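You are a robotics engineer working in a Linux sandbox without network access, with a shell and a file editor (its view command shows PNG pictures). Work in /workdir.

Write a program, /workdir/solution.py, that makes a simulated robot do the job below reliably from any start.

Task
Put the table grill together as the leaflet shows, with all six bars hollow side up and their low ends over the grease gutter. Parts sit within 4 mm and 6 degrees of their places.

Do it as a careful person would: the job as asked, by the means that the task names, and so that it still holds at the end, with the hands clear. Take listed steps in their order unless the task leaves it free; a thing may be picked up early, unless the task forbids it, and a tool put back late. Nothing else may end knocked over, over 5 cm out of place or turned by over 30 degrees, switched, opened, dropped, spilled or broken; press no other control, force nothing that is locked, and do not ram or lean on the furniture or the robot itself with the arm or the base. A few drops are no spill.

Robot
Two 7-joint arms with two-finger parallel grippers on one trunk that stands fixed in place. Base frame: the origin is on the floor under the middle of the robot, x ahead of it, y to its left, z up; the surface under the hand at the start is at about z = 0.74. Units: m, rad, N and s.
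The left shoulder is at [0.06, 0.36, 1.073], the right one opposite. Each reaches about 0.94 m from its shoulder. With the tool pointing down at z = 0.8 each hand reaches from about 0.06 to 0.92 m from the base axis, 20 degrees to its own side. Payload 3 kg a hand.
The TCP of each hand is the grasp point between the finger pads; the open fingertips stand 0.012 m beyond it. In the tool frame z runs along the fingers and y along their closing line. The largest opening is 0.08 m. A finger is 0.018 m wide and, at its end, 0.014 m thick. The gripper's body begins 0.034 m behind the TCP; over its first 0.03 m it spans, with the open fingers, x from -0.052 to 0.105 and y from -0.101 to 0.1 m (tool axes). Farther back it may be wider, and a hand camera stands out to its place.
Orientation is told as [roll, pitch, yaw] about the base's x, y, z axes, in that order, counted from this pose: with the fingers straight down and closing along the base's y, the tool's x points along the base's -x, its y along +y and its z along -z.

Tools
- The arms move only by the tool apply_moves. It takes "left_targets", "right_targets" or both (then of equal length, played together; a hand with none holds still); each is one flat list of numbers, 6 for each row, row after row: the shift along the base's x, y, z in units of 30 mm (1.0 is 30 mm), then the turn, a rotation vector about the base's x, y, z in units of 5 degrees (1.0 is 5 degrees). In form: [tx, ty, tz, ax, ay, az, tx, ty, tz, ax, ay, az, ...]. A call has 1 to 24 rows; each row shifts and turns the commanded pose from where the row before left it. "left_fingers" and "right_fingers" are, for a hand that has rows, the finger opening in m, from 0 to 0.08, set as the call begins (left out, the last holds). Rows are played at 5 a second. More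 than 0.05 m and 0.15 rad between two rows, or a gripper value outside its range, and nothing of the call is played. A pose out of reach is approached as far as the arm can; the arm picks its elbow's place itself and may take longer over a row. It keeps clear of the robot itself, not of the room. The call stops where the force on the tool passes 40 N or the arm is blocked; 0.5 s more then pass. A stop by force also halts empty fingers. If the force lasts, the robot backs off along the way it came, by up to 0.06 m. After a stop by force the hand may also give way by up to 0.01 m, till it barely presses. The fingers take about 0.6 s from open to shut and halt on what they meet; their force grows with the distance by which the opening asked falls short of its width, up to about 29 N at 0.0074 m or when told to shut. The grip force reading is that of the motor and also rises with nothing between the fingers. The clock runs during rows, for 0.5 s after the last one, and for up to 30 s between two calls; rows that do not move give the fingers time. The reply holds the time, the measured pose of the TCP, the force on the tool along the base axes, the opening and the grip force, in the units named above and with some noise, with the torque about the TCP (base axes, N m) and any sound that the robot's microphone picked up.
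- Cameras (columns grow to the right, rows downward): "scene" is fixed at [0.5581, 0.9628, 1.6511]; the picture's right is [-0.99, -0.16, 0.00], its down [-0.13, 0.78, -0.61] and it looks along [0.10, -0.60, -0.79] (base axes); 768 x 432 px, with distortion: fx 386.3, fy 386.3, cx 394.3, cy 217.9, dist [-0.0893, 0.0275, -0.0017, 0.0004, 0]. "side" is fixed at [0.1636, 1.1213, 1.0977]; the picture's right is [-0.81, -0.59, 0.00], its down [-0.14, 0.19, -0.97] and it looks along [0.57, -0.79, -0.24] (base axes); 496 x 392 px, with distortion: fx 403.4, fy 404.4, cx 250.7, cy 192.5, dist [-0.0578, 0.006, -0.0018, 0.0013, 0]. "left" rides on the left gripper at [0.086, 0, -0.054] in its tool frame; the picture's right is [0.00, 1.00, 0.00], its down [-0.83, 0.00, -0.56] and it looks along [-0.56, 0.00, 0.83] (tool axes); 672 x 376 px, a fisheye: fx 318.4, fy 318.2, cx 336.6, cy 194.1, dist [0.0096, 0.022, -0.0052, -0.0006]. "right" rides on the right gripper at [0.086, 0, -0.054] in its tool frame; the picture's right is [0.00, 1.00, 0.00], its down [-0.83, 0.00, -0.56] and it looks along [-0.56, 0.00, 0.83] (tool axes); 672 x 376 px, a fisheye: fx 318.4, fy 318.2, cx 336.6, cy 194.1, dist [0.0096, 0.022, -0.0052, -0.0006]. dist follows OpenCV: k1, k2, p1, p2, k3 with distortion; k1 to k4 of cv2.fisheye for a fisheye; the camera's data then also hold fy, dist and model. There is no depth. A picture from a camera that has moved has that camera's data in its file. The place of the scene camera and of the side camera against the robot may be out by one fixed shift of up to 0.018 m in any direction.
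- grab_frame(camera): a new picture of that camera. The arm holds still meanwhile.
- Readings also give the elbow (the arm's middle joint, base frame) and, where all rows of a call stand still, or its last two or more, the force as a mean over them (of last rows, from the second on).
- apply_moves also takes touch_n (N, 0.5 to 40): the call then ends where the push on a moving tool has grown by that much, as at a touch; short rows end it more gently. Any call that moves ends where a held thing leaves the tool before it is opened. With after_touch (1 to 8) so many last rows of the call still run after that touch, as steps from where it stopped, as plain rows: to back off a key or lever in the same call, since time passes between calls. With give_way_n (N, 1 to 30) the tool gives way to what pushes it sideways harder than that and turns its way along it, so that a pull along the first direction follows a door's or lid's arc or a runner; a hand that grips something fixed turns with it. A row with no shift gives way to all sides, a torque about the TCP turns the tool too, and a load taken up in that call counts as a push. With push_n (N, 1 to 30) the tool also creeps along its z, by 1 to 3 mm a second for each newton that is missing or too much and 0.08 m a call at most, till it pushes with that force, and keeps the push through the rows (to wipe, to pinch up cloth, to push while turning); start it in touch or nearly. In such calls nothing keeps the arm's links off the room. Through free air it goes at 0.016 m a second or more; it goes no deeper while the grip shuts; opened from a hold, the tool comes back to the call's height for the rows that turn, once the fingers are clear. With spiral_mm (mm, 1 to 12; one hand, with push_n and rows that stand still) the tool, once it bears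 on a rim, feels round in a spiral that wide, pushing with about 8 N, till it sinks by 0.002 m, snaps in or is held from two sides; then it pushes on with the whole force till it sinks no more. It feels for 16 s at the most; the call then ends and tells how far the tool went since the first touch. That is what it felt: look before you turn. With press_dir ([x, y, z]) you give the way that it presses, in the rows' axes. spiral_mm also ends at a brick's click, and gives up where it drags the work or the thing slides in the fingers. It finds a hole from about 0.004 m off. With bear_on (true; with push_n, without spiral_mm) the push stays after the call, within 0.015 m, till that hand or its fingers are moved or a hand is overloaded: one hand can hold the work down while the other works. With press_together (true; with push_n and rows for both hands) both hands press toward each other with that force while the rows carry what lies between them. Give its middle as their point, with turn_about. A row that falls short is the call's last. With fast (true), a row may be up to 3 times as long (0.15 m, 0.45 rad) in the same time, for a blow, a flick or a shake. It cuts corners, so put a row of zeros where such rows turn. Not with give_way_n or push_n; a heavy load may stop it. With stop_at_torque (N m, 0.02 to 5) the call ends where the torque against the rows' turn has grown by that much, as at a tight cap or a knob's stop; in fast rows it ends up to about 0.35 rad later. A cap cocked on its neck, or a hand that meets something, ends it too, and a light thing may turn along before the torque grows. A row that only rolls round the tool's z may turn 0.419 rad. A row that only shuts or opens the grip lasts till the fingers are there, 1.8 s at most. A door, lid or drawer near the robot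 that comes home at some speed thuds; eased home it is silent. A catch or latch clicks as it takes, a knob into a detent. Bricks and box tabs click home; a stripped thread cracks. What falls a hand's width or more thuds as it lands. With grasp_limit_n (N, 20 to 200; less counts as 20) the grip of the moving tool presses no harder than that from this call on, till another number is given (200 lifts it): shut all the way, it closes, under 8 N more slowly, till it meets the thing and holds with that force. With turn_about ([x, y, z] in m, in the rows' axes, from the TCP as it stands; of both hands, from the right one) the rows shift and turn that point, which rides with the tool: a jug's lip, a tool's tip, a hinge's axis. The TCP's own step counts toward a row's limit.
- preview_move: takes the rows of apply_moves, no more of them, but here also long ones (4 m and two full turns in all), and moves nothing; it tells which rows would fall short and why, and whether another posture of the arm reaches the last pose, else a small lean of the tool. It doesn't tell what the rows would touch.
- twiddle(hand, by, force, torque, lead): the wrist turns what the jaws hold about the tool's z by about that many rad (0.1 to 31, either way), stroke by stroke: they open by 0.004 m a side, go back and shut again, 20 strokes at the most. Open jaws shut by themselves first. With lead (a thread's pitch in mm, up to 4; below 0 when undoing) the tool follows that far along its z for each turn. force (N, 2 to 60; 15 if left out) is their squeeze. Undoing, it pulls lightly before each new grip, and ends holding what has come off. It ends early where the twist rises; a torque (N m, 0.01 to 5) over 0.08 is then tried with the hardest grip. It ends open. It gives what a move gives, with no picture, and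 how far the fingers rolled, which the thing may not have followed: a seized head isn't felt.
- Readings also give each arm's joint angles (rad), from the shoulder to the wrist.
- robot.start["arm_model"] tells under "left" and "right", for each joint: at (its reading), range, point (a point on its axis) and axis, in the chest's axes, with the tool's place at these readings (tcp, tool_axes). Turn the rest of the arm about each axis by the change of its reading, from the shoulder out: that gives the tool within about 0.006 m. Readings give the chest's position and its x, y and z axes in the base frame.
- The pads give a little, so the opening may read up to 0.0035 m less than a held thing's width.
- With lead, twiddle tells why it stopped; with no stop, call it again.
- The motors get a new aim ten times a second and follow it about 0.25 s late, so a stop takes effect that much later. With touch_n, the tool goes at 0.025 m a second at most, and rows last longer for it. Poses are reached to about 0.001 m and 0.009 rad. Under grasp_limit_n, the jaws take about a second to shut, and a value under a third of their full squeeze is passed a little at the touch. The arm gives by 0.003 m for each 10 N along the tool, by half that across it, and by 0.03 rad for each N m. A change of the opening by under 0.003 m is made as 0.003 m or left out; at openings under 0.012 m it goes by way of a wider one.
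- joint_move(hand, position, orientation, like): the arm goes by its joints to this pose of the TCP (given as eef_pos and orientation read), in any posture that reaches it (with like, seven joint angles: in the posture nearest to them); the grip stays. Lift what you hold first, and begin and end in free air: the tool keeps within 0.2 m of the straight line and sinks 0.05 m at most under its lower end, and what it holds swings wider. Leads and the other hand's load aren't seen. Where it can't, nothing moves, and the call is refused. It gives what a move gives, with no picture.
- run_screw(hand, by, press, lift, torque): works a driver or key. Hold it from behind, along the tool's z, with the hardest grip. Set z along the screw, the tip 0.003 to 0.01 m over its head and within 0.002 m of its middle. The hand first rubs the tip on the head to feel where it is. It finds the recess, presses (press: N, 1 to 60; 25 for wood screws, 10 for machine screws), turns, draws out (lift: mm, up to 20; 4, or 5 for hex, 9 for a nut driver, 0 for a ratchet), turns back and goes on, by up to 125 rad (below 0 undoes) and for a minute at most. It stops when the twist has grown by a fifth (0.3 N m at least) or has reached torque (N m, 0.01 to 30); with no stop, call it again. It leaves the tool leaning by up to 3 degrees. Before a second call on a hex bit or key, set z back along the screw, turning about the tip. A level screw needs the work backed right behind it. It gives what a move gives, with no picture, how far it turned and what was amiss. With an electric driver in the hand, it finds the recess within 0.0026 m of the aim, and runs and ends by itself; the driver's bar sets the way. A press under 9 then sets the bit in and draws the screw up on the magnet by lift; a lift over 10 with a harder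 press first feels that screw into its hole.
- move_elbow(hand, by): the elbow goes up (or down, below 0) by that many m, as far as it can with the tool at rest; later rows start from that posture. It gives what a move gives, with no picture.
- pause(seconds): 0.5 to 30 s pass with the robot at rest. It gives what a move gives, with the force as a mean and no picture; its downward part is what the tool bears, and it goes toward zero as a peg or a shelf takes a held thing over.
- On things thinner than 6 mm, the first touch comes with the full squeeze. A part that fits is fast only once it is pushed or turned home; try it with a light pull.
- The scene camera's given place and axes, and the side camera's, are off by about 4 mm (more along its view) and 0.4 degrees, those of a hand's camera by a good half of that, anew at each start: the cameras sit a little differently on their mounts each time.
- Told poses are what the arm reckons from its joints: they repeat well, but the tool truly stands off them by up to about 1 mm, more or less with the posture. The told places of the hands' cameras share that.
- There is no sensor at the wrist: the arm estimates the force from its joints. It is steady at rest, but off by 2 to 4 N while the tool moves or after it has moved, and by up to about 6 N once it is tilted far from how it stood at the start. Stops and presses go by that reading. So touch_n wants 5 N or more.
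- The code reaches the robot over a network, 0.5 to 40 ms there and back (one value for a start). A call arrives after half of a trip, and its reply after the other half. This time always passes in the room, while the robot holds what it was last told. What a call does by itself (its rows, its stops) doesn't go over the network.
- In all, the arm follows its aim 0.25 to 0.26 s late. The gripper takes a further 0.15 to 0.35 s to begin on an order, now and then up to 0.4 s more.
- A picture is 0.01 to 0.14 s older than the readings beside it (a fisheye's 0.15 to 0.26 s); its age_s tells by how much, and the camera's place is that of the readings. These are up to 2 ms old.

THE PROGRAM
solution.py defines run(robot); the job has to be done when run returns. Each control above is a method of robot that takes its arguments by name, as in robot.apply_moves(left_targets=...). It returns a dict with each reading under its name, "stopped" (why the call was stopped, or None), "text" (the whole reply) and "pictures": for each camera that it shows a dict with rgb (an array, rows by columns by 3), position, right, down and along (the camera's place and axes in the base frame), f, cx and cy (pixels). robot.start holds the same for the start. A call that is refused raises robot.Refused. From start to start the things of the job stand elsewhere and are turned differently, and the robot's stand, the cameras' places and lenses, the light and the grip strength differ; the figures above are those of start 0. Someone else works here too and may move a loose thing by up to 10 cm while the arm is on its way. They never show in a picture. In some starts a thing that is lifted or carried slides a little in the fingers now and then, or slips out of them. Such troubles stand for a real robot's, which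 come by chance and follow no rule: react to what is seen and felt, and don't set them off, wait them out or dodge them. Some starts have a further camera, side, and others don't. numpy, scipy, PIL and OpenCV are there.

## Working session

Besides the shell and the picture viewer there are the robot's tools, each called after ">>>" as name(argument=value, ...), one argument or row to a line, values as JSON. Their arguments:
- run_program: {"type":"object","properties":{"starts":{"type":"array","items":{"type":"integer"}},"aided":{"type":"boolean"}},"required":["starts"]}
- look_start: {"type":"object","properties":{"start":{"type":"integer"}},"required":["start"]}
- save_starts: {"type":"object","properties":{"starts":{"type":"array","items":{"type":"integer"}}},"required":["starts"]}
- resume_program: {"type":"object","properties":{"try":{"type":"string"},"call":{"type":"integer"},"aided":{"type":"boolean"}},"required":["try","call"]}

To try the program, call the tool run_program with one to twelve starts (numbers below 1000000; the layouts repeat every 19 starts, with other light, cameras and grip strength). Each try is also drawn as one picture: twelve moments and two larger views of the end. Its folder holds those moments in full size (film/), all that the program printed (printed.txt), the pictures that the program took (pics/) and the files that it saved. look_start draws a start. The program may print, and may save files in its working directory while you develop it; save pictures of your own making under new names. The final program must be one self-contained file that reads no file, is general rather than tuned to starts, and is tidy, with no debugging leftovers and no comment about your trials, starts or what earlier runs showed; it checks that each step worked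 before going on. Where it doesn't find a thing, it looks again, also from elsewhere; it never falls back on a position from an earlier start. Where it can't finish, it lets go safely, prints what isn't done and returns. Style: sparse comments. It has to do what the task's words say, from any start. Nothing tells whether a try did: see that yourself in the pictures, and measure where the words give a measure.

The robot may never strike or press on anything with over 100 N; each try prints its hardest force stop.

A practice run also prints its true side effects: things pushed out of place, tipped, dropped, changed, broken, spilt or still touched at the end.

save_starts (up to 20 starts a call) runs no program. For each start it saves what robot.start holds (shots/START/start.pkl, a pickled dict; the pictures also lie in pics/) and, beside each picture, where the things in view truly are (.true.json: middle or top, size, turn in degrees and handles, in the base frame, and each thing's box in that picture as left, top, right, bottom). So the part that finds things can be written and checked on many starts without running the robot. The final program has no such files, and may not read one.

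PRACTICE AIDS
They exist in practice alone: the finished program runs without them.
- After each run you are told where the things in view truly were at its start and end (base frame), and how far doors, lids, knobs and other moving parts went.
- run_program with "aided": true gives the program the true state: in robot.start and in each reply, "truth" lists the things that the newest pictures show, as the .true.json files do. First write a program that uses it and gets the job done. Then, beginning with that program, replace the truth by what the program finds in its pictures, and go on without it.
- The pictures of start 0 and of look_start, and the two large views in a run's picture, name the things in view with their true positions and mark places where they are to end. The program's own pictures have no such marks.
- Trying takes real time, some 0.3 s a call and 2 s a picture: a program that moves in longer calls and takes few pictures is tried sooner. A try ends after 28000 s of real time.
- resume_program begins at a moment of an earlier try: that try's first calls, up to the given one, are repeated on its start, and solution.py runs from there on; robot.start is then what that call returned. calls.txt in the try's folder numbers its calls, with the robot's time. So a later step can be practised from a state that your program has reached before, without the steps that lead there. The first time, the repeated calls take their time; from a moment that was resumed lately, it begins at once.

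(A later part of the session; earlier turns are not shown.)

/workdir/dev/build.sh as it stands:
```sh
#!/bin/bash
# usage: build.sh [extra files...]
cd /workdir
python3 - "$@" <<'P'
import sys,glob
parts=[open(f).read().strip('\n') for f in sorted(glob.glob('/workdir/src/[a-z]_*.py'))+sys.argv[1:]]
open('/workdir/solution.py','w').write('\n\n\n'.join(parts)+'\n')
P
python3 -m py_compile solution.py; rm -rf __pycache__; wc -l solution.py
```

```bash
cd /workdir && grep -v "fit " runs/070_start102/trace.txt | head -70
```

```text
survey  call 0 t 4 cpu 1 q
       play 3 left ok None miss [-0.1 -0.4 -0.7] [-0.2  0.   0. ] F [-1.1 -0.6  0.3] w 79.6
       play 5 left ok None miss [0.2 0.5 0.1] [0.1 0.2 0.1] F [-0.8 -0.3  2.6] w 79.6
       play 7 left ok None miss [-0.   0.8  0.2] [ 0.1  0.1 -0. ] F [-1.3 -0.1  2.5] w 29.9
       play 10 right ok None miss [0.7 0.1 0.3] [ 0.  -0.2  0. ] F [ 0.3 -0.6  0. ] w 80.1
       play 12 right ok None miss [-0.1  0.1  0. ] [-0.1 -0.1 -0.3] F [-0.6  0.7  0.8] w 80.1
       play 14 right ok None miss [-0.1  0.1  0.2] [-0.1 -0.1 -0.2] F [-0.6  0.7  0.6] w 30.4
find brazier call 15 t 20 cpu 2 q [-0.  -0.4 -0.4  2.5 -0.2  1.  -0.3] [0.5 0.6 0.  1.3 0.  1.3 0.5]
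       play 17 left ok None miss [ 0.4 -0.1 -0.9] [-0.2  0.1  0.2] F [-1.1  0.8 -0.7] w 80.1
find bar stand call 18 t 35 cpu 8 q [ 0.4  1.  -0.2  1.   0.1  0.9  0.3] [ 0.  -0.5 -0.5  2.5 -0.2  1.1 -0.3]
       play 20 right ok None miss [-0.1  0.2  0.7] [-0.2 -0.1  0.1] F [-1.2 -0.5  1.4] w 80.1
find rail stand call 21 t 48 cpu 12 q [-0.  -0.4 -0.5  2.5 -0.2  1.  -0.3] [ 0.3  0.9 -0.2  1.   0.2  1.5  0.1]
       play 23 left ok None miss [-0.4 -0.8  0.6] [0.1 0.1 0.1] F [-1.6 -0.5 -0.4] w 80.1
find coal pan call 24 t 59 cpu 16 q [ 0.1  1.  -0.2  0.8  0.2  1.4 -0. ] [ 0.1 -0.5 -0.5  2.5 -0.3  1.1 -0.3]
       play 25 left ok None miss [ 0.1 -0.5 -0.1] [ 0.2 -0.   0.1] F [-0.5  0.2  1. ] w 80.1
find gutter call 26 t 65 cpu 19 q [-0.1  0.9 -0.2  1.   0.2  1.4 -0.3] [ 0.1 -0.5 -0.5  2.5 -0.3  1.1 -0.3]
       play 27 left ok None miss [ 0.4 -0.7  0.5] [-0.2 -0.2 -0. ] F [-1.1  0.8  1. ] w 80.1
arrange  call 28 t 70 cpu 21 q [ 0.1  0.5 -0.3  1.6  0.1  1.3 -0.2] [ 0.1 -0.5 -0.5  2.5 -0.3  1.1 -0.3]
drag left [ -0.  -67.3  66.9] [-102.8 -102.8  -39.5] True [873.3 125.5 739.7] [ -0.   -0.  -92.7] call 28 t 70 cpu 22 q [ 0.1  0.5 -0.3  1.6  0.1  1.3 -0.2] [ 0.1 -0.5 -0.5  2.5 -0.3  1.1 -0.3]
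       play 30 left ok None miss [-0.2  0.2 -1.2] [-0.1 -0.1  0. ] F [-0.7  0.1  0.7] w 40.0
       play 33 left ok 7.0 miss [ 0.5 -0.1 -1. ] [ 0.1  0.1 -0.3] F [ 0.3 -1.4  2.3] w 40.0
       play 35 left ok 7.0 miss [ 0.5  0.1 -0.9] [-0.3 -0.   0.2] F [1.6 0.2 1.2] w 40.0
       play 36 left ok None miss [ 0.3  0.1 -0.6] [-0.2 -0.   0.1] F [1.5 0.4 1.3] w 40.0
       play 37 left ok None miss [ 4.8 -2.1 -1.5] [-0.1  0.4 -0.4] F [5.7 3.4 5.9] w 39.8
       play 38 left ok None miss [ 0.  0. -0.] [-0.  0.  0.] F [5.6 3.5 5.9] w 39.8
       play 39 left ok None miss [-4.9  2.1  0.9] [-0.  -0.4  0.5] F [1.  0.2 0.2] w 40.0
arrange  call 41 t 89 cpu 22 q [ 0.2  1.   0.2  0.8 -0.3  1.1 -2.8] [ 0.1 -0.5 -0.5  2.5 -0.3  1.1 -0.3]
drag left [  0. -81.  57.] [  0. 180.   0.] False [743.5 131.5 739. ] [  0.    0.  -92.3] call 41 t 91 cpu 24 q [ 0.2  1.   0.2  0.8 -0.3  1.1 -2.8] [ 0.1 -0.5 -0.5  2.5 -0.3  1.1 -0.3]
       play 42 left ok None miss [0.3 0.4 0.5] [ 0.1  0.2 -0.1] F [ 0.4 -1.  -0.5] w 16.1
       play 45 left ok 7.0 miss [ 0.2 -0.3  0.7] [-0.  -0.1 -0.1] F [ 0.4 -1.5  2. ] w 16.1
       play 47 left ok 7.0 miss [-0.9  0.3  0.4] [ 0.  -0.1  0. ] F [ 0.  -0.1  1.8] w 16.1
       play 48 left ok None miss [-0.6  0.1  0.3] [ 0.1 -0.1 -0. ] F [-0.1 -0.4  2.1] w 3.9
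       play 49 left ok None miss [1.5 0.6 0.1] [ 0.1 -0.1 -0. ] F [3.4 2.1 1.3] w 3.9
       play 50 left ok None miss [ 0.5 -0.7  0.3] [ 0.1 -0.  -0. ] F [ 0.7 -0.6  0.8] w 15.9
arrange  call 53 t 111 cpu 25 q [ 0.4  0.7 -0.   1.2 -0.2  1.3 -1.1] [ 0.1 -0.5 -0.5  2.5 -0.3  1.1 -0.3]
pick left coal pan [21.9 53.5 25.8] [179.3  -0.   15.7] berth(brazier 0 [ 0.  0. 24.] [  0.   0. 180.]) call 53 t 112 cpu 26 q [ 0.4  0.7 -0.   1.2 -0.2  1.3 -1.1] [ 0.1 -0.5 -0.5  2.5 -0.3  1.1 -0.3]
       play 54 left ok None miss [-0.5 -0.4  0.5] [ 0.1 -0.   0. ] F [0.3 0.  1.3] w 12.0
       play 57 left ok 7.0 miss [-0.6 -0.   0.2] [ 0.2 -0.2  0. ] F [-1.4  0.1  1.6] w 12.0
       play 60 left ok 7.0 miss [-0.1  0.   0.1] [-0.2  0.1  0. ] F [-0.4 -0.2  2. ] w 12.0
       play 61 left ok None miss [-0.   0.  -0.1] [-0.1  0.1  0. ] F [-0.1 -0.1  2.2] w 2.9
place left coal pan berth(brazier 0 [ 0.  0. 24.] [  0.   0. 180.]) call 62 t 126 cpu 26 q [-0.   1.1 -0.2  1.   0.1  1.2 -0.5] [ 0.1 -0.5 -0.5  2.5 -0.3  1.1 -0.3]
       play 66 left ok 7.0 miss [ 0.4 -0.2  0.1] [ 0.  -0.2 -0.1] F [-1.2 -0.7 -1.5] w 2.9
       play 69 left ok 7.0 miss [ 0.8  0.3 -0.3] [ 0.   0.2 -0.2] F [ 0.3 -0.9 -3.3] w 2.9
let_go left coal pan berth(brazier 0 [ 0.  0. 24.] [  0.   0. 180.]) call 70 t 143 cpu 26 q [ 0.4  0.8 -0.   1.7 -0.2  0.8 -1.1] [ 0.1 -0.5 -0.5  2.5 -0.3  1.1 -0.3]
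       play 71 left ok None miss [ 0.5  0.1 -0.2] [ 0.   0.1 -0.1] F [-0.3  0.  -0.3] w 11.7
inspect left ['coal pan'] call 72 t 146 cpu 26 q [ 0.4  0.7 -0.   1.7 -0.2  0.8 -1.1] [ 0.1 -0.5 -0.5  2.5 -0.3  1.1 -0.3]
  => error coal pan 0 [-0.6 -0.   0. ] [ 0.  -0.   0.4]
pick left rail [ 2.1 -0.  30.8] [-179.3    0.    15.7] berth(brazier 0 [ 0. 60. 70.] [  0.   0. 180.]) call 74 t 148 cpu 27 q [ 0.4  0.7 -0.   1.3 -0.2  1.3 -1.1] [ 0.1 -0.5 -0.5  2.5 -0.3  1.1 -0.3]
       play 75 left ok None miss [ 0.3  0.1 -0.3] [ 0.1 -0.   0.2] F [-1.7 -1.8 -1. ] w 17.7
       play 78 left ok 7.0 miss [-0.6  0.4 -0.4] [ 0.  -0.1  0.2] F [-0.9 -0.2  0.6] w 17.7
       play 81 left ok 7.0 miss [-0.2  0.2 -0. ] [-0.2 -0.  -0.2] F [-0.6  0.   1.8] w 17.7
       play 82 left ok None miss [-0.2  0.1 -0.1] [-0.2 -0.1 -0.3] F [-1.  -0.3  1.8] w 6.0
place left rail berth(brazier 0 [ 0. 60. 70.] [  0.   0. 180.]) call 83 t 162 cpu 27 q [ 0.1  1.1 -0.2  1.1  0.2  0.8 -0.2] [ 0.1 -0.5 -0.5  2.5 -0.3  1.1 -0.3]
       play 87 left ok 7.0 miss [-0.7  0.1  0.2] [0.1 0.  0. ] F [ 0.  -0.4 -3.1] w 6.0
       play 90 left ok 7.0 miss [-0.2 -0.1 -0.1] [-0.  -0.   0.1] F [-0.6  0.2  0.3] w 6.0
let_go left rail berth(brazier 0 [ 0. 60. 70.] [  0.   0. 180.]) call 91 t 181 cpu 28 q [ 0.2  1.   0.1  1.1  0.   1.  -1.4] [ 0.1 -0.5 -0.5  2.5 -0.3  1.1 -0.3]
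       play 92 left ok None miss [-0.1 -0.1 -0. ] [-0.  -0.   0.1] F [-0.9  0.5  2.1] w 17.9
inspect left ['rail'] call 93 t 183 cpu 28 q [ 0.2  1.   0.2  1.1  0.   1.  -1.4] [ 0.1 -0.5 -0.5  2.5 -0.3  1.1 -0.3]
  => error rail 0 [0.2 0.1 0. ] [ 0.   0.  -0.1]
pick left rail [-31.9   0.   31.3] [  -0. -160.   -0.] berth(brazier 1 [  0. -60.  62.] [0. 0. 0.]) call 95 t 185 cpu 28 q [ 0.4  1.  -0.   0.8 -0.2  1.5 -1.2] [ 0.1 -0.5 -0.5  2.5 -0.3  1.1 -0.3]
       play 96 left ok None miss [-0.3 -0.7 -0.7] [0.1 0.1 0.1] F [ 0.  -0.4  1.5] w 17.9
       play 99 left ok 7.0 miss [-0.2 -0.1 -0.2] [ 0.  -0.  -0.1] F [-1.1  0.   1.3] w 17.9
       play 102 left ok 7.0 miss [ 0.2 -0.3 -0.6] [-0.2  0.1  0.2] F [-0.7  0.7 -0.2] w 17.9
       play 103 left ok None miss [ 0.1 -0.5  0.9] [-0.   0.2 -0.1] F [ 0.3  0.3 -0.2] w 6.0
place left rail berth(brazier 1 [  0. -60.  62.] [0. 0. 0.]) call 104 t 199 cpu 28 q [-0.1  1.1  0.3  1.1 -0.3  0.6 -3. ] [ 0.1 -0.5 -0.5  2.5 -0.3  1.1 -0.3]
       play 108 left ok 7.0 miss [0.6 0.2 0.7] [ 0.1 -0.2 -0.2] F [-0.6 -0.2 -3.7] w 6.0
       play 111 left ok 7.0 miss [ 0.3 -0.3  0.1] [ 0.  -0.1  0.1] F [-1.1 -0.1 -1.6] w 6.0
let_go left rail berth(brazier 1 [  0. -60.  62.] [0. 0. 0.]) call 112 t 219 cpu 29 q [ 0.5  0.7 -0.1  1.7 -0.3  0.9 -1. ] [ 0.1 -0.5 -0.5  2.5 -0.3  1.1 -0.3]
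       play 113 left ok None miss [ 0.2 -0.2  0. ] [ 0. -0.  0.] F [-1.6 -0.5  2.1] w 17.9
inspect left ['rail', 'rail'] call 114 t 221 cpu 29 q [ 0.5  0.6 -0.2  1.7 -0.3  1.  -1. ] [ 0.1 -0.5 -0.5  2.5 -0.3  1.1 -0.3]
```

View /workdir/runs/070_start102/film.png

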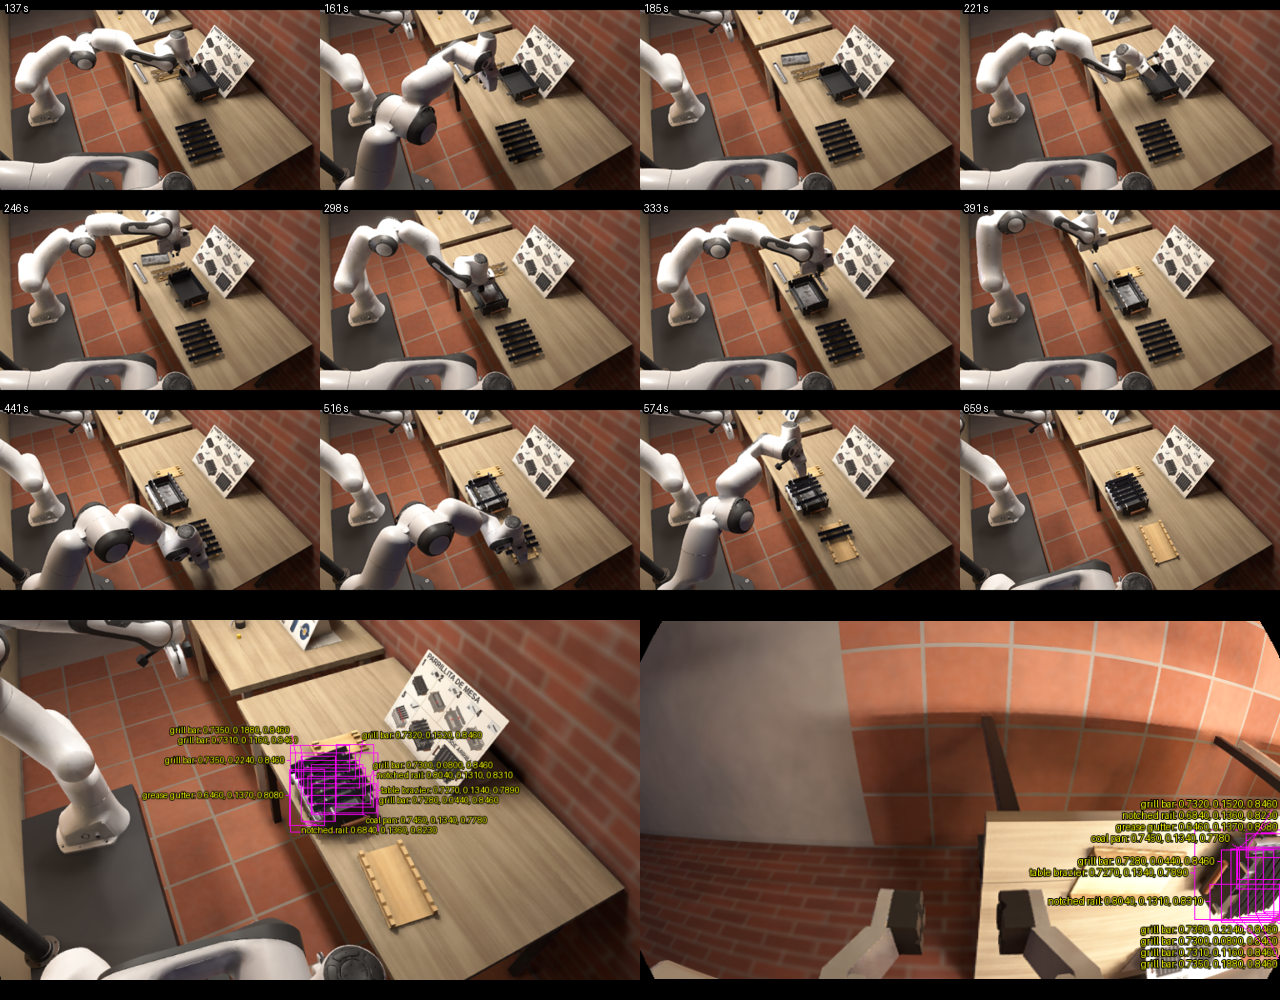

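```bash
cd /workdir/dev && export OMP_NUM_THREADS=1 && (timeout 570 python3 sim.py brazier 1,2 > s_bra.txt 2>&1 &) ; timeout 570 python3 sim.py none,gutter 1 > s_gut.txt 2>&1; sleep 5; cat s_bra.txt s_gut.txt
```

```text
brazier:0:1 ok c0L [brazier -3 +7 r70] r1L dragL(2,-4) r0L g0L 10s
brazier:1:1 ok g-R [brazier +0 -7 r73] dragR(-8,-2) c0L r1L r0L g0L 16s
brazier:2:1 ok [brazier -7 +6 r66] g-R dragL(-4,-2) c0L r0L r1L g0R 9s
brazier:3:1 ok g-R dragL(-10,-2) [brazier +9 +4 r72] c0L dragL(-10,-4) r0L r1L g0R 13s
brazier:4:1 ok c0L [brazier +0 +7 r74] r1L g-L dragL(-12,-8) r0L g0L 13s
brazier:5:1 ok g-R [brazier +2 -5 r89] dragR(-20,8) c0L r0L r1L g0R 12s
brazier:6:1 ok g-L dragL(-6,-2) [brazier +1 -5 r74] c0L dragL(0,4) r1L r0L g0L 15s
brazier:7:1 ok g-L [brazier +0 +5 r88] dragL(-18,-4) c0L r0L r1L g0L 11s
brazier:8:1 ok [brazier -5 -5 r69] c0L r0L r1L g0L 11s
brazier:9:1 ok g-L dragL(-12,-0) [brazier +5 +2 r75] c0L dragL(-6,-2) r0L r1L g0L 14s
brazier:10:1 ok g-L dragL(-10,-0) [brazier +2 -8 r70] c0L dragL(-2,8) r1L r0L g0L 15s
brazier:11:1 ok [brazier +2 -5 r78] c0L dragR(-4,-0) r1L r0L g0L 12s
brazier:12:1 ok [brazier +8 -5 r87] dragL(-28,2) c0L r0L r1L g0R 6s
brazier:13:1 ok [brazier -3 -6 r81] dragL(-4,4) c0L r1L r0L g0L 8s
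brazier:14:1 ok [brazier +8 +1 r80] c0L dragL(-8,-0) r1L r0L g0R 8s
brazier:15:1 ok c0L [brazier +2 +7 r75] r1L dragL(-8,-6) g-L dragL(-4,4) r0L g0L 18s
brazier:16:1 ok g-L [brazier +6 +1 r84] dragL(-26,2) c0L r0L r1L g0L 12s
brazier:17:1 ok g-L [brazier -3 +4 r75] dragR(-6,-4) c0L r0L r1L g0L 14s
brazier:18:1 ok g-L [brazier +7 -5 r90] dragL(-22,2) c0L r1L r0L g0L 13s
brazier:0:2 ok [brazier -1 +5 r72] c0L dragL(0,-8) r1L r0L g0R 9s
brazier:1:2 ok g-R [brazier -4 -4 r68] dragL(-4,-4) c0L r1L r0L g0L 15s
brazier:2:2 ok [brazier +6 +6 r77] dragL(-10,-2) c0L r1L r0L g0R 7s
brazier:3:2 ok g-R [brazier +6 +6 r78] dragL(-16,-8) c0L r0L r1L g0L 12s
brazier:4:2 ok c0L [brazier +5 +2 r80] r1L g-L dragL(-16,-2) r0L g0L 12s
brazier:5:2 ok g-R dragL(-18,4) [brazier +10 +0 r78] c0L dragR(-8,-0) r0L r1L g0R 13s
brazier:6:2 ok g-R dragL(-6,-2) [brazier +7 -4 r80] c0L dragL(-6,4) r1L r0L g0L 16s
brazier:7:2 ok g-L [brazier -5 -7 r87] dragL(-14,10) c0L r0L r1L g0L 11s
brazier:8:2 ok dragL(-12,-2) [brazier +8 +3 r70] c0L dragL(-8,-8) r0L r1L g0L 16s
brazier:9:2 ok g-L dragL(-12,-0) [brazier +7 +1 r78] c0L dragL(-8,-2) r0L r1L g0L 15s
brazier:10:2 ok g-L [brazier +9 +2 r85] dragL(-20,-2) c0L r1L r0L g0L 16s
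brazier:11:2 ok [brazier +3 +7 r76] c0L dragL(-6,-12) r1L r0L g0L 13s
brazier:12:2 ok [brazier +6 +5 r82] dragL(-10,-4) c0L r1L r0L g0L 7s
brazier:13:2 ok [brazier +5 -4 r88] dragL(-12,2) c0L r1L r0L g0L 9s
brazier:14:2 ok [brazier -6 -6 r69] c0L dragL(6,6) r1L r0L g0R 8s
brazier:15:2 ok dragR(-10,2) [brazier +4 +3 r67] c0L g-L r1L r0L g0L 14s
brazier:16:2 ok g-L dragL(-20,4) [brazier +8 +2 r65] c0L dragL(-8,-2) r0L r1L g0L 11s
brazier:17:2 ok g-L dragR(-10,-0) [brazier +10 +1 r79] c0L dragR(-8,-0) r1L r0L g0L 14s
brazier:18:2 ok g-L dragL(-14,-4) [brazier +5 +2 r75] c0L dragR(-6,-2) r0L r1L g0L 15s
none:0:1 ok c0L r1L r0L g0L 4s
none:1:1 ok g-R dragL(-8,-8) c0L r1L r0L g0L 12s
none:2:1 ok dragL(-4,4) c0L r0L r1L g0R 5s
none:3:1 ok g-R dragL(-10,-2) c0L r0L r1L g0L 9s
none:4:1 ok c0L r1L r0L g0L 4s
none:5:1 ok g-R dragL(-18,4) c0L r0L r1L g0R 10s
none:6:1 ok g-L dragL(-6,-2) c0L r0L r1L g0L 11s
none:7:1 ok g-L dragL(-18,2) c0L r0L r1L g0L 9s
none:8:1 ok dragL(-12,-2) c0L r0L r1L g0L 10s
none:9:1 ok g-L dragL(-12,-0) c0L r0L r1L g0L 10s
none:10:1 ok g-L dragL(-10,-0) c0L r1L r0L g0L 14s
none:11:1 ok c0L r1L r0L g0R 5s
none:12:1 ok dragL(-6,2) c0L r1L r0L g0L 5s
none:13:1 ok dragL(-8,-4) c0L r1L r0L g0L 7s
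none:14:1 ok c0L r1L r0L g0R 3s
none:15:1 ok c0L r1L r0L g0L 6s
none:16:1 ok g-L dragL(-20,2) c0L r0L r1L g0L 10s
none:17:1 ok g-L dragR(-10,-0) c0L r0L r1L g0L 13s
none:18:1 ok g-L dragL(-14,-4) c0L r0L r1L g0L 10s
gutter:0:1 ok c0L r1L r0L [gutter +8 +6 r59] dragL(4,-4) g0L 12s
gutter:1:1 ok [gutter +8 -0 r82] g-R dragL(-8,-8) c0L r1L r0L g0L 20s
gutter:2:1 ok dragL(-4,4) c0L r0L r1L [gutter -4 +8 r58] g0R 9s
gutter:3:1 ok [gutter +3 -6 r67] g-R dragL(-10,-2) c0L r1L r0L g0R 16s
gutter:4:1 ok c0L r1L r0L [gutter +0 +7 r58] g0L 9s
gutter:5:1 ok [gutter +2 -5 r68] g-R dragL(-18,4) c0L r0L r1L g0R 15s
gutter:6:1 ok [gutter +3 +6 r61] g-L dragL(-6,-2) c0L r1L r0L g0L 15s
gutter:7:1 ok [gutter +0 +5 r63] g-L dragL(-18,2) c0L r0L r1L g0L 12s
gutter:8:1 ok dragL(-12,-2) c0L r0L r1L [gutter +5 +4 r70] g0L 11s
gutter:9:1 ok [gutter +1 +9 r58] g-L dragL(-12,-0) c0L r0L r1L g0L 14s
gutter:10:1 ok [gutter -1 +5 r58] g-L dragL(-10,-0) c0L r1L r0L g0L 19s
gutter:11:1 ok c0L r1L r0L [gutter +2 -5 r59] g0L 9s
gutter:12:1 ok dragL(-6,2) c0L r1L r0L [gutter +3 -5 r59] g0L 8s
gutter:13:1 ok dragL(-8,-4) c0L r1L r0L [gutter +5 -4 r60] pullR(-6,0) g0R 14s
gutter:14:1 ok c0L r1L r0L [gutter +8 +1 r61] pullR(-7,1) g0R 10s
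gutter:15:1 ok c0L r1L r0L [gutter +9 -3 r70] dragR(-10,2) g-L g0L 16s
gutter:16:1 ok [gutter +3 +9 r60] g-L dragL(-20,2) c0L r0L r1L g0L 13s
```

```bash
cd /workdir && dev/build.sh && awk 'length>120' solution.py | wc -l && cp solution.py dev/final_v7.py && rm -rf dev/src_v7 && cp -r src dev/src_v7 && grep -n "#" solution.py && grep -n "open(\|print(" solution.py; python3 -m pyflakes solution.py 2>&1 | head
```

```text
1706 solution.py
0
268:# The places in the brazier's frame, as the leaflet shows them.
954:# Fingertips behind a wall of the brazier reach further than a pinch, but can only pull.
957:# Where fingertips go into a tray, to pull it along -y.
1677:                print(f"Trying again: {trouble}.")
1700:        print(f"Stopping: {reason}.")
1704:        print("Not in place:", ", ".join(f"{left.count(name)} x {name}" for name in dict.fromkeys(left)))
1706:        print("The grill is put together.")
python3.13: No module named pyflakes
```

>>> run_program(
  starts=[376,377,378,379,380,381,382,383,384,385,386,387],
)

```text
start 376: the program ran to its end; ended at 585 s after 247 calls; force stops 0; side effects: none; picture: runs/071_start376/film.png
truly, at the start (base frame, m): table brazier middle [0.768, 0.149, 0.789], turned -179.0 degrees; coal pan middle [0.715, 0.683, 0.754], turned -110.0 degrees; grease gutter middle [0.665, 0.321, 0.75], turned -168.0 degrees; notched rail middle [0.666, 0.49, 0.771], turned 1.0 degrees; notched rail middle [0.667, 0.44, 0.771], turned 1.0 degrees; grill bar middle [0.731, -0.021, 0.769], turned -71.0 degrees; grill bar middle [0.744, -0.059, 0.769], turned -71.0 degrees; grill bar middle [0.757, -0.096, 0.769], turned -71.0 degrees; grill bar middle [0.77, -0.134, 0.769], turned -71.0 degrees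; grill bar middle [0.783, -0.172, 0.769], turned -71.0 degrees; grill bar middle [0.796, -0.21, 0.769], turned -71.0 degrees; slotted block middle [0.667, 0.465, 0.752], turned -89.0 degrees; notched block middle [0.763, -0.115, 0.754], turned -71.0 degrees
truly, at the end (base frame, m): table brazier middle [0.768, 0.149, 0.789], turned -179.0 degrees; coal pan middle [0.768, 0.131, 0.778], turned -179.0 degrees; grease gutter middle [0.738, 0.265, 0.75], turned -169.0 degrees; notched rail middle [0.77, 0.072, 0.831], turned 1.0 degrees; notched rail middle [0.768, 0.191, 0.823], turned 1.0 degrees; grill bar middle [0.731, -0.021, 0.769], turned -71.0 degrees; grill bar middle [0.744, -0.059, 0.769], turned -71.0 degrees; grill bar middle [0.757, -0.096, 0.769], turned -71.0 degrees; grill bar middle [0.77, -0.134, 0.769], turned -71.0 degrees; grill bar middle [0.783, -0.172, 0.769], turned -71.0 degrees; grill bar middle [0.796, -0.21, 0.769], turned -71.0 degrees; slotted block middle [0.667, 0.464, 0.752], turned -89.0 degrees
Trying again: the gutter is no longer where it was.
Trying again: the gutter is no longer where it was.
Trying again: the gutter is no longer where it was.
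Trying again: the gutter is no longer where it was.
Trying again: the gutter is no longer where it was.
Trying again: the gutter is no longer where it was.
Trying again: the gutter is no longer where it was.
Trying again: the gutter is no longer where it was.
Trying again: the gutter is no longer where it was.
Trying again: the gutter is no longer where it was.
Trying again: the gutter is no longer where it was.
Trying again: the gutter is no longer where it was.
Trying again: the gutter is no longer where it was.
Trying again: the gutter is no longer where it was.
Trying again: the gutter is no longer where it was.
Trying again: the gutter is no longer where it was.
Stopping: too many steps went wrong.
Not in place: 1 x gutter, 6 x bar

start 377: the program ran to its end; ended at 530 s after 275 calls; force stops 0; side effects: none; picture: runs/071_start377/film.png
truly, at the start (base frame, m): table brazier middle [0.809, 0.235, 0.789], turned -87.0 degrees; coal pan middle [0.776, 0.673, 0.754], turned -128.0 degrees; grease gutter middle [0.628, 0.2, 0.75], turned 113.0 degrees; notched rail middle [0.756, 0.506, 0.771], turned -6.0 degrees; notched rail middle [0.751, 0.456, 0.771], turned -6.0 degrees; grill bar middle [0.694, 0.019, 0.769], turned -90.0 degrees; grill bar middle [0.694, -0.021, 0.769], turned -90.0 degrees; grill bar middle [0.694, -0.061, 0.769], turned -90.0 degrees; grill bar middle [0.694, -0.101, 0.769], turned -90.0 degrees; grill bar middle [0.694, -0.141, 0.769], turned -90.0 degrees; grill bar middle [0.694, -0.181, 0.769], turned -90.0 degrees; slotted block middle [0.754, 0.481, 0.752], turned -96.0 degrees
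truly, at the end (base frame, m): table brazier middle [0.61, 0.255, 0.789], turned -87.0 degrees; coal pan middle [0.627, 0.256, 0.778], turned -87.0 degrees; grease gutter middle [0.529, 0.25, 0.808], turned 92.0 degrees; notched rail middle [0.567, 0.253, 0.823], turned -88.0 degrees; notched rail middle [0.687, 0.259, 0.831], turned -87.0 degrees; grill bar middle [0.612, 0.309, 0.846], turned -87.0 degrees; grill bar middle [0.611, 0.345, 0.846], turned -87.0 degrees; grill bar middle [0.613, 0.273, 0.846], turned -87.0 degrees; grill bar middle [0.615, 0.237, 0.846], turned -87.0 degrees; grill bar middle [0.618, 0.165, 0.846], turned -87.0 degrees; grill bar middle [0.616, 0.201, 0.846], turned -87.0 degrees
The grill is put together.

start 378: the program ran to its end; ended at 615 s after 320 calls; force stops 0; side effects: none; picture: runs/071_start378/film.png
truly, at the start (base frame, m): table brazier middle [0.769, 0.052, 0.789], turned -92.0 degrees; coal pan middle [0.765, 0.523, 0.754], turned 100.0 degrees; grease gutter middle [0.581, 0.12, 0.75], turned 95.0 degrees; notched rail middle [0.803, 0.313, 0.771], turned 3.0 degrees; notched rail middle [0.805, 0.263, 0.771], turned 3.0 degrees; grill bar middle [0.758, -0.184, 0.769], turned -98.0 degrees; grill bar middle [0.753, -0.224, 0.769], turned -98.0 degrees; grill bar middle [0.747, -0.263, 0.769], turned -98.0 degrees; grill bar middle [0.742, -0.303, 0.769], turned -98.0 degrees; grill bar middle [0.737, -0.343, 0.769], turned -98.0 degrees; grill bar middle [0.731, -0.382, 0.769], turned -98.0 degrees; notched block middle [0.745, -0.283, 0.754], turned -98.0 degrees; slotted block middle [0.804, 0.288, 0.752], turned -87.0 degrees
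truly, at the end (base frame, m): table brazier middle [0.613, 0.014, 0.789], turned -93.0 degrees; coal pan middle [0.63, 0.014, 0.778], turned 88.0 degrees; grease gutter middle [0.533, 0.016, 0.808], turned 88.0 degrees; notched rail middle [0.57, 0.015, 0.823], turned -93.0 degrees; notched rail middle [0.691, 0.011, 0.831], turned -92.0 degrees; grill bar middle [0.618, 0.032, 0.846], turned -92.0 degrees; grill bar middle [0.62, 0.068, 0.846], turned -92.0 degrees; grill bar middle [0.622, 0.104, 0.846], turned -92.0 degrees; grill bar middle [0.617, -0.004, 0.846], turned -92.0 degrees; grill bar middle [0.615, -0.04, 0.846], turned -92.0 degrees; grill bar middle [0.613, -0.076, 0.846], turned -92.0 degrees
Trying again: the gutter is no longer where it was.
The grill is put together.

start 379: the program ran to its end; ended at 588 s after 306 calls; force stops 0; side effects: none; picture: runs/071_start379/film.png
truly, at the start (base frame, m): table brazier middle [0.813, 0.073, 0.789], turned -102.0 degrees; coal pan middle [0.852, 0.469, 0.754], turned 21.0 degrees; grease gutter middle [0.639, 0.054, 0.75], turned 83.0 degrees; notched rail middle [0.74, 0.34, 0.771], turned 0.0 degrees; notched rail middle [0.74, 0.29, 0.771], turned 0.0 degrees; grill bar middle [0.806, -0.187, 0.769], turned -116.0 degrees; grill bar middle [0.789, -0.223, 0.769], turned -116.0 degrees; grill bar middle [0.771, -0.259, 0.769], turned -116.0 degrees; grill bar middle [0.753, -0.295, 0.769], turned -116.0 degrees; grill bar middle [0.736, -0.331, 0.769], turned -116.0 degrees; grill bar middle [0.718, -0.366, 0.769], turned -116.0 degrees; slotted block middle [0.74, 0.315, 0.752], turned -90.0 degrees; notched block middle [0.762, -0.277, 0.754], turned -116.0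 degrees
truly, at the end (base frame, m): table brazier middle [0.676, 0.04, 0.789], turned -101.0 degrees; coal pan middle [0.694, 0.037, 0.778], turned 80.0 degrees; grease gutter middle [0.596, 0.054, 0.808], turned 80.0 degrees; notched rail middle [0.635, 0.047, 0.823], turned -101.0 degrees; notched rail middle [0.753, 0.026, 0.831], turned -101.0 degrees; grill bar middle [0.671, -0.014, 0.846], turned -100.0 degrees; grill bar middle [0.685, 0.057, 0.846], turned -100.0 degrees; grill bar middle [0.678, 0.021, 0.846], turned -100.0 degrees; grill bar middle [0.691, 0.092, 0.846], turned -100.0 degrees; grill bar middle [0.698, 0.127, 0.846], turned -100.0 degrees; grill bar middle [0.664, -0.05, 0.846], turned -100.0 degrees
Trying again: the rail has left the fingers.
Trying again: the gutter is no longer where it was.
The grill is put together.

start 380: the program ran to its end; ended at 477 s after 251 calls; force stops 0; side effects: none; picture: runs/071_start380/film.png
truly, at the start (base frame, m): table brazier middle [0.767, 0.216, 0.789], turned -84.0 degrees; coal pan middle [0.732, 0.678, 0.754], turned 143.0 degrees; grease gutter middle [0.57, 0.243, 0.75], turned -99.0 degrees; notched rail middle [0.802, 0.503, 0.771], turned 9.0 degrees; notched rail middle [0.81, 0.454, 0.771], turned 9.0 degrees; grill bar middle [0.696, -0.001, 0.769], turned -88.0 degrees; grill bar middle [0.697, -0.041, 0.769], turned -88.0 degrees; grill bar middle [0.698, -0.081, 0.769], turned -88.0 degrees; grill bar middle [0.699, -0.121, 0.769], turned -88.0 degrees; grill bar middle [0.701, -0.161, 0.769], turned -88.0 degrees; grill bar middle [0.702, -0.201, 0.769], turned -88.0 degrees; notched block middle [0.699, -0.101, 0.754], turned -88.0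 degrees; slotted block middle [0.806, 0.478, 0.752], turned -81.0 degrees
truly, at the end (base frame, m): table brazier middle [0.767, 0.216, 0.789], turned -84.0 degrees; coal pan middle [0.785, 0.219, 0.778], turned 97.0 degrees; grease gutter middle [0.686, 0.207, 0.808], turned 96.0 degrees; notched rail middle [0.845, 0.224, 0.831], turned -84.0 degrees; notched rail middle [0.726, 0.212, 0.823], turned -84.0 degrees; grill bar middle [0.763, 0.306, 0.846], turned -84.0 degrees; grill bar middle [0.778, 0.163, 0.846], turned -84.0 degrees; grill bar middle [0.774, 0.199, 0.846], turned -84.0 degrees; grill bar middle [0.771, 0.235, 0.846], turned -84.0 degrees; grill bar middle [0.767, 0.27, 0.846], turned -84.0 degrees; grill bar middle [0.782, 0.127, 0.846], turned -84.0 degrees
The grill is put together.

start 381: the program ran to its end; ended at 577 s after 284 calls; force stops 0; side effects: none; picture: runs/071_start381/film.png
truly, at the start (base frame, m): table brazier middle [0.752, 0.23, 0.789], turned -174.0 degrees; coal pan middle [0.796, 0.633, 0.754], turned -105.0 degrees; grease gutter middle [0.732, 0.046, 0.75], turned -179.0 degrees; notched rail middle [0.737, 0.452, 0.771], turned 1.0 degrees; notched rail middle [0.738, 0.402, 0.771], turned 1.0 degrees; grill bar middle [0.83, -0.066, 0.769], turned -88.0 degrees; grill bar middle [0.831, -0.106, 0.769], turned -88.0 degrees; grill bar middle [0.832, -0.146, 0.769], turned -88.0 degrees; grill bar middle [0.833, -0.186, 0.769], turned -88.0 degrees; grill bar middle [0.834, -0.226, 0.769], turned -88.0 degrees; grill bar middle [0.836, -0.266, 0.769], turned -88.0 degrees; slotted block middle [0.737, 0.427, 0.752], turned -89.0 degrees
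truly, at the end (base frame, m): table brazier middle [0.678, 0.154, 0.789], turned -174.0 degrees; coal pan middle [0.679, 0.137, 0.778], turned -174.0 degrees; grease gutter middle [0.669, 0.236, 0.808], turned -173.0 degrees; notched rail middle [0.687, 0.077, 0.831], turned 7.0 degrees; notched rail middle [0.674, 0.196, 0.823], turned 7.0 degrees; grill bar middle [0.768, 0.16, 0.846], turned -174.0 degrees; grill bar middle [0.697, 0.15, 0.846], turned 6.0 degrees; grill bar middle [0.733, 0.155, 0.846], turned 6.0 degrees; grill bar middle [0.625, 0.143, 0.846], turned 6.0 degrees; grill bar middle [0.661, 0.146, 0.846], turned 6.0 degrees; grill bar middle [0.59, 0.139, 0.846], turned 6.0 degrees
The grill is put together.

start 382: the program ran to its end; ended at 552 s after 278 calls; force stops 0; side effects: none; picture: runs/071_start382/film.png
truly, at the start (base frame, m): table brazier middle [0.748, 0.165, 0.789], turned -93.0 degrees; coal pan middle [0.729, 0.659, 0.754], turned 50.0 degrees; grease gutter middle [0.603, -0.017, 0.75], turned 88.0 degrees; notched rail middle [0.811, 0.451, 0.771], turned 11.0 degrees; notched rail middle [0.82, 0.402, 0.771], turned 11.0 degrees; grill bar middle [0.765, -0.034, 0.769], turned -88.0 degrees; grill bar middle [0.766, -0.074, 0.769], turned -88.0 degrees; grill bar middle [0.768, -0.114, 0.769], turned -88.0 degrees; grill bar middle [0.769, -0.154, 0.769], turned -88.0 degrees; grill bar middle [0.77, -0.194, 0.769], turned -88.0 degrees; grill bar middle [0.771, -0.234, 0.769], turned -88.0 degrees
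truly, at the end (base frame, m): table brazier middle [0.716, 0.201, 0.789], turned -95.0 degrees; coal pan middle [0.734, 0.2, 0.778], turned -95.0 degrees; grease gutter middle [0.635, 0.208, 0.808], turned 86.0 degrees; notched rail middle [0.794, 0.195, 0.831], turned -95.0 degrees; notched rail middle [0.674, 0.205, 0.823], turned -95.0 degrees; grill bar middle [0.722, 0.219, 0.846], turned -95.0 degrees; grill bar middle [0.726, 0.255, 0.846], turned -95.0 degrees; grill bar middle [0.729, 0.29, 0.846], turned -95.0 degrees; grill bar middle [0.714, 0.111, 0.846], turned -95.0 degrees; grill bar middle [0.718, 0.147, 0.846], turned -95.0 degrees; grill bar middle [0.72, 0.183, 0.846], turned -95.0 degrees
Trying again: the brazier is no longer where it was.
The grill is put together.

start 383: the program ran to its end; ended at 544 s after 276 calls; force stops 0; side effects: none; picture: runs/071_start383/film.png
truly, at the start (base frame, m): table brazier middle [0.75, 0.168, 0.789], turned -92.0 degrees; coal pan middle [0.723, 0.635, 0.754], turned 68.0 degrees; grease gutter middle [0.592, 0.066, 0.75], turned -100.0 degrees; notched rail middle [0.805, 0.444, 0.771], turned -2.0 degrees; notched rail middle [0.803, 0.394, 0.771], turned -2.0 degrees; grill bar middle [0.84, -0.076, 0.769], turned -120.0 degrees; grill bar middle [0.82, -0.111, 0.769], turned -120.0 degrees; grill bar middle [0.8, -0.146, 0.769], turned -120.0 degrees; grill bar middle [0.78, -0.181, 0.769], turned -120.0 degrees; grill bar middle [0.761, -0.215, 0.769], turned -120.0 degrees; grill bar middle [0.741, -0.25, 0.769], turned -120.0 degrees; notched block middle [0.79, -0.163, 0.754], turned -120.0 degrees
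truly, at the end (base frame, m): table brazier middle [0.633, 0.153, 0.789], turned -92.0 degrees; coal pan middle [0.651, 0.153, 0.778], turned 88.0 degrees; grease gutter middle [0.552, 0.155, 0.808], turned -92.0 degrees; notched rail middle [0.71, 0.151, 0.831], turned -92.0 degrees; notched rail middle [0.591, 0.154, 0.823], turned -92.0 degrees; grill bar middle [0.641, 0.243, 0.846], turned -92.0 degrees; grill bar middle [0.64, 0.207, 0.846], turned -92.0 degrees; grill bar middle [0.639, 0.171, 0.846], turned -92.0 degrees; grill bar middle [0.637, 0.135, 0.846], turned -92.0 degrees; grill bar middle [0.635, 0.063, 0.846], turned -92.0 degrees; grill bar middle [0.636, 0.099, 0.846], turned -92.0 degrees
The grill is put together.

start 384: the program ran to its end; ended at 472 s after 245 calls; force stops 0; side effects: none; picture: runs/071_start384/film.png
truly, at the start (base frame, m): table brazier middle [0.778, 0.216, 0.789], turned -87.0 degrees; coal pan middle [0.781, 0.685, 0.754], turned 149.0 degrees; grease gutter middle [0.634, 0.341, 0.75], turned -92.0 degrees; notched rail middle [0.779, 0.533, 0.771], turned -1.0 degrees; notched rail middle [0.778, 0.483, 0.771], turned -1.0 degrees; grill bar middle [0.685, -0.012, 0.769], turned -68.0 degrees; grill bar middle [0.701, -0.049, 0.769], turned -68.0 degrees; grill bar middle [0.716, -0.086, 0.769], turned -68.0 degrees; grill bar middle [0.731, -0.123, 0.769], turned -68.0 degrees; grill bar middle [0.746, -0.16, 0.769], turned -68.0 degrees; grill bar middle [0.762, -0.197, 0.769], turned -68.0 degrees; notched block middle [0.723, -0.104, 0.754], turned -68.0 degrees
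truly, at the end (base frame, m): table brazier middle [0.778, 0.216, 0.789], turned -87.0 degrees; coal pan middle [0.796, 0.217, 0.778], turned 94.0 degrees; grease gutter middle [0.697, 0.211, 0.808], turned -86.0 degrees; notched rail middle [0.736, 0.213, 0.823], turned -87.0 degrees; notched rail middle [0.856, 0.22, 0.831], turned -87.0 degrees; grill bar middle [0.784, 0.198, 0.846], turned -87.0 degrees; grill bar middle [0.782, 0.234, 0.846], turned -87.0 degrees; grill bar middle [0.78, 0.27, 0.846], turned -87.0 degrees; grill bar middle [0.777, 0.306, 0.846], turned -87.0 degrees; grill bar middle [0.788, 0.126, 0.846], turned -87.0 degrees; grill bar middle [0.786, 0.162, 0.846], turned -87.0 degrees
The grill is put together.

start 385: the program ran to its end; ended at 642 s after 310 calls; force stops 0; side effects: none; picture: runs/071_start385/film.png
truly, at the start (base frame, m): table brazier middle [0.843, 0.012, 0.789], turned -92.0 degrees; coal pan middle [0.84, 0.482, 0.754], turned 8.0 degrees; grease gutter middle [0.638, 0.007, 0.75], turned 84.0 degrees; notched rail middle [0.794, 0.298, 0.771], turned 8.0 degrees; notched rail middle [0.8, 0.249, 0.771], turned 8.0 degrees; grill bar middle [0.786, -0.204, 0.769], turned -89.0 degrees; grill bar middle [0.786, -0.244, 0.769], turned -89.0 degrees; grill bar middle [0.787, -0.284, 0.769], turned -89.0 degrees; grill bar middle [0.788, -0.324, 0.769], turned -89.0 degrees; grill bar middle [0.789, -0.364, 0.769], turned -89.0 degrees; grill bar middle [0.79, -0.404, 0.769], turned -89.0 degrees; slotted block middle [0.797, 0.273, 0.752], turned -82.0 degrees
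truly, at the end (base frame, m): table brazier middle [0.665, 0.054, 0.789], turned -92.0 degrees; coal pan middle [0.683, 0.053, 0.778], turned 88.0 degrees; grease gutter middle [0.584, 0.058, 0.808], turned 89.0 degrees; notched rail middle [0.742, 0.051, 0.831], turned -92.0 degrees; notched rail middle [0.622, 0.055, 0.823], turned -92.0 degrees; grill bar middle [0.668, -0.036, 0.846], turned -92.0 degrees; grill bar middle [0.672, 0.108, 0.846], turned -92.0 degrees; grill bar middle [0.673, 0.144, 0.846], turned -92.0 degrees; grill bar middle [0.67, 0.072, 0.846], turned -92.0 degrees; grill bar middle [0.67, 0.036, 0.846], turned -92.0 degrees; grill bar middle [0.669, 0.0, 0.846], turned -92.0 degrees
Trying again: the gutter is no longer where it was.
The grill is put together.

start 386: the program ran to its end; ended at 542 s after 276 calls; force stops 0; side effects: none; picture: runs/071_start386/film.png
truly, at the start (base frame, m): table brazier middle [0.789, 0.171, 0.789], turned -89.0 degrees; coal pan middle [0.681, 0.626, 0.754], turned -92.0 degrees; grease gutter middle [0.622, 0.167, 0.75], turned -78.0 degrees; notched rail middle [0.708, 0.441, 0.771], turned 5.0 degrees; notched rail middle [0.712, 0.391, 0.771], turned 5.0 degrees; grill bar middle [0.665, -0.055, 0.769], turned -78.0 degrees; grill bar middle [0.673, -0.095, 0.769], turned -78.0 degrees; grill bar middle [0.682, -0.134, 0.769], turned -78.0 degrees; grill bar middle [0.69, -0.173, 0.769], turned -78.0 degrees; grill bar middle [0.698, -0.212, 0.769], turned -78.0 degrees; grill bar middle [0.707, -0.251, 0.769], turned -78.0 degrees; notched block middle [0.686, -0.153, 0.754], turned -78.0 degrees; slotted block middle [0.71, 0.416, 0.752], turned -85.0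 degrees
truly, at the end (base frame, m): table brazier middle [0.61, 0.172, 0.789], turned -89.0 degrees; coal pan middle [0.628, 0.173, 0.778], turned -89.0 degrees; grease gutter middle [0.528, 0.17, 0.808], turned -89.0 degrees; notched rail middle [0.687, 0.175, 0.831], turned -89.0 degrees; notched rail middle [0.567, 0.172, 0.823], turned -89.0 degrees; grill bar middle [0.612, 0.263, 0.846], turned -89.0 degrees; grill bar middle [0.613, 0.227, 0.846], turned -89.0 degrees; grill bar middle [0.617, 0.083, 0.846], turned -89.0 degrees; grill bar middle [0.616, 0.155, 0.846], turned -89.0 degrees; grill bar middle [0.616, 0.119, 0.846], turned -89.0 degrees; grill bar middle [0.614, 0.191, 0.846], turned -89.0 degrees
The grill is put together.

start 387: the program ran to its end; ended at 539 s after 278 calls; force stops 0; side effects: none; picture: runs/071_start387/film.png
truly, at the start (base frame, m): table brazier middle [0.899, 0.104, 0.789], turned -93.0 degrees; coal pan middle [0.833, 0.521, 0.754], turned 164.0 degrees; grease gutter middle [0.684, 0.273, 0.75], turned -99.0 degrees; notched rail middle [0.864, 0.37, 0.771], turned -4.0 degrees; notched rail middle [0.861, 0.32, 0.771], turned -4.0 degrees; grill bar middle [0.773, -0.115, 0.769], turned -98.0 degrees; grill bar middle [0.767, -0.155, 0.769], turned -98.0 degrees; grill bar middle [0.762, -0.194, 0.769], turned -98.0 degrees; grill bar middle [0.756, -0.234, 0.769], turned -98.0 degrees; grill bar middle [0.751, -0.274, 0.769], turned -98.0 degrees; grill bar middle [0.746, -0.313, 0.769], turned -98.0 degrees; notched block middle [0.759, -0.214, 0.754], turned -98.0 degrees; slotted block middle [0.862, 0.345, 0.752], turned -94.0 degrees
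truly, at the end (base frame, m): table brazier middle [0.722, 0.144, 0.789], turned -93.0 degrees; coal pan middle [0.74, 0.143, 0.778], turned 88.0 degrees; grease gutter middle [0.641, 0.147, 0.808], turned 87.0 degrees; notched rail middle [0.8, 0.141, 0.831], turned -92.0 degrees; notched rail middle [0.68, 0.146, 0.823], turned 88.0 degrees; grill bar middle [0.731, 0.234, 0.846], turned -93.0 degrees; grill bar middle [0.725, 0.09, 0.846], turned -93.0 degrees; grill bar middle [0.723, 0.054, 0.846], turned -93.0 degrees; grill bar middle [0.726, 0.126, 0.846], turned -93.0 degrees; grill bar middle [0.727, 0.162, 0.846], turned -93.0 degrees; grill bar middle [0.729, 0.198, 0.846], turned -93.0 degrees
The grill is put together.
```

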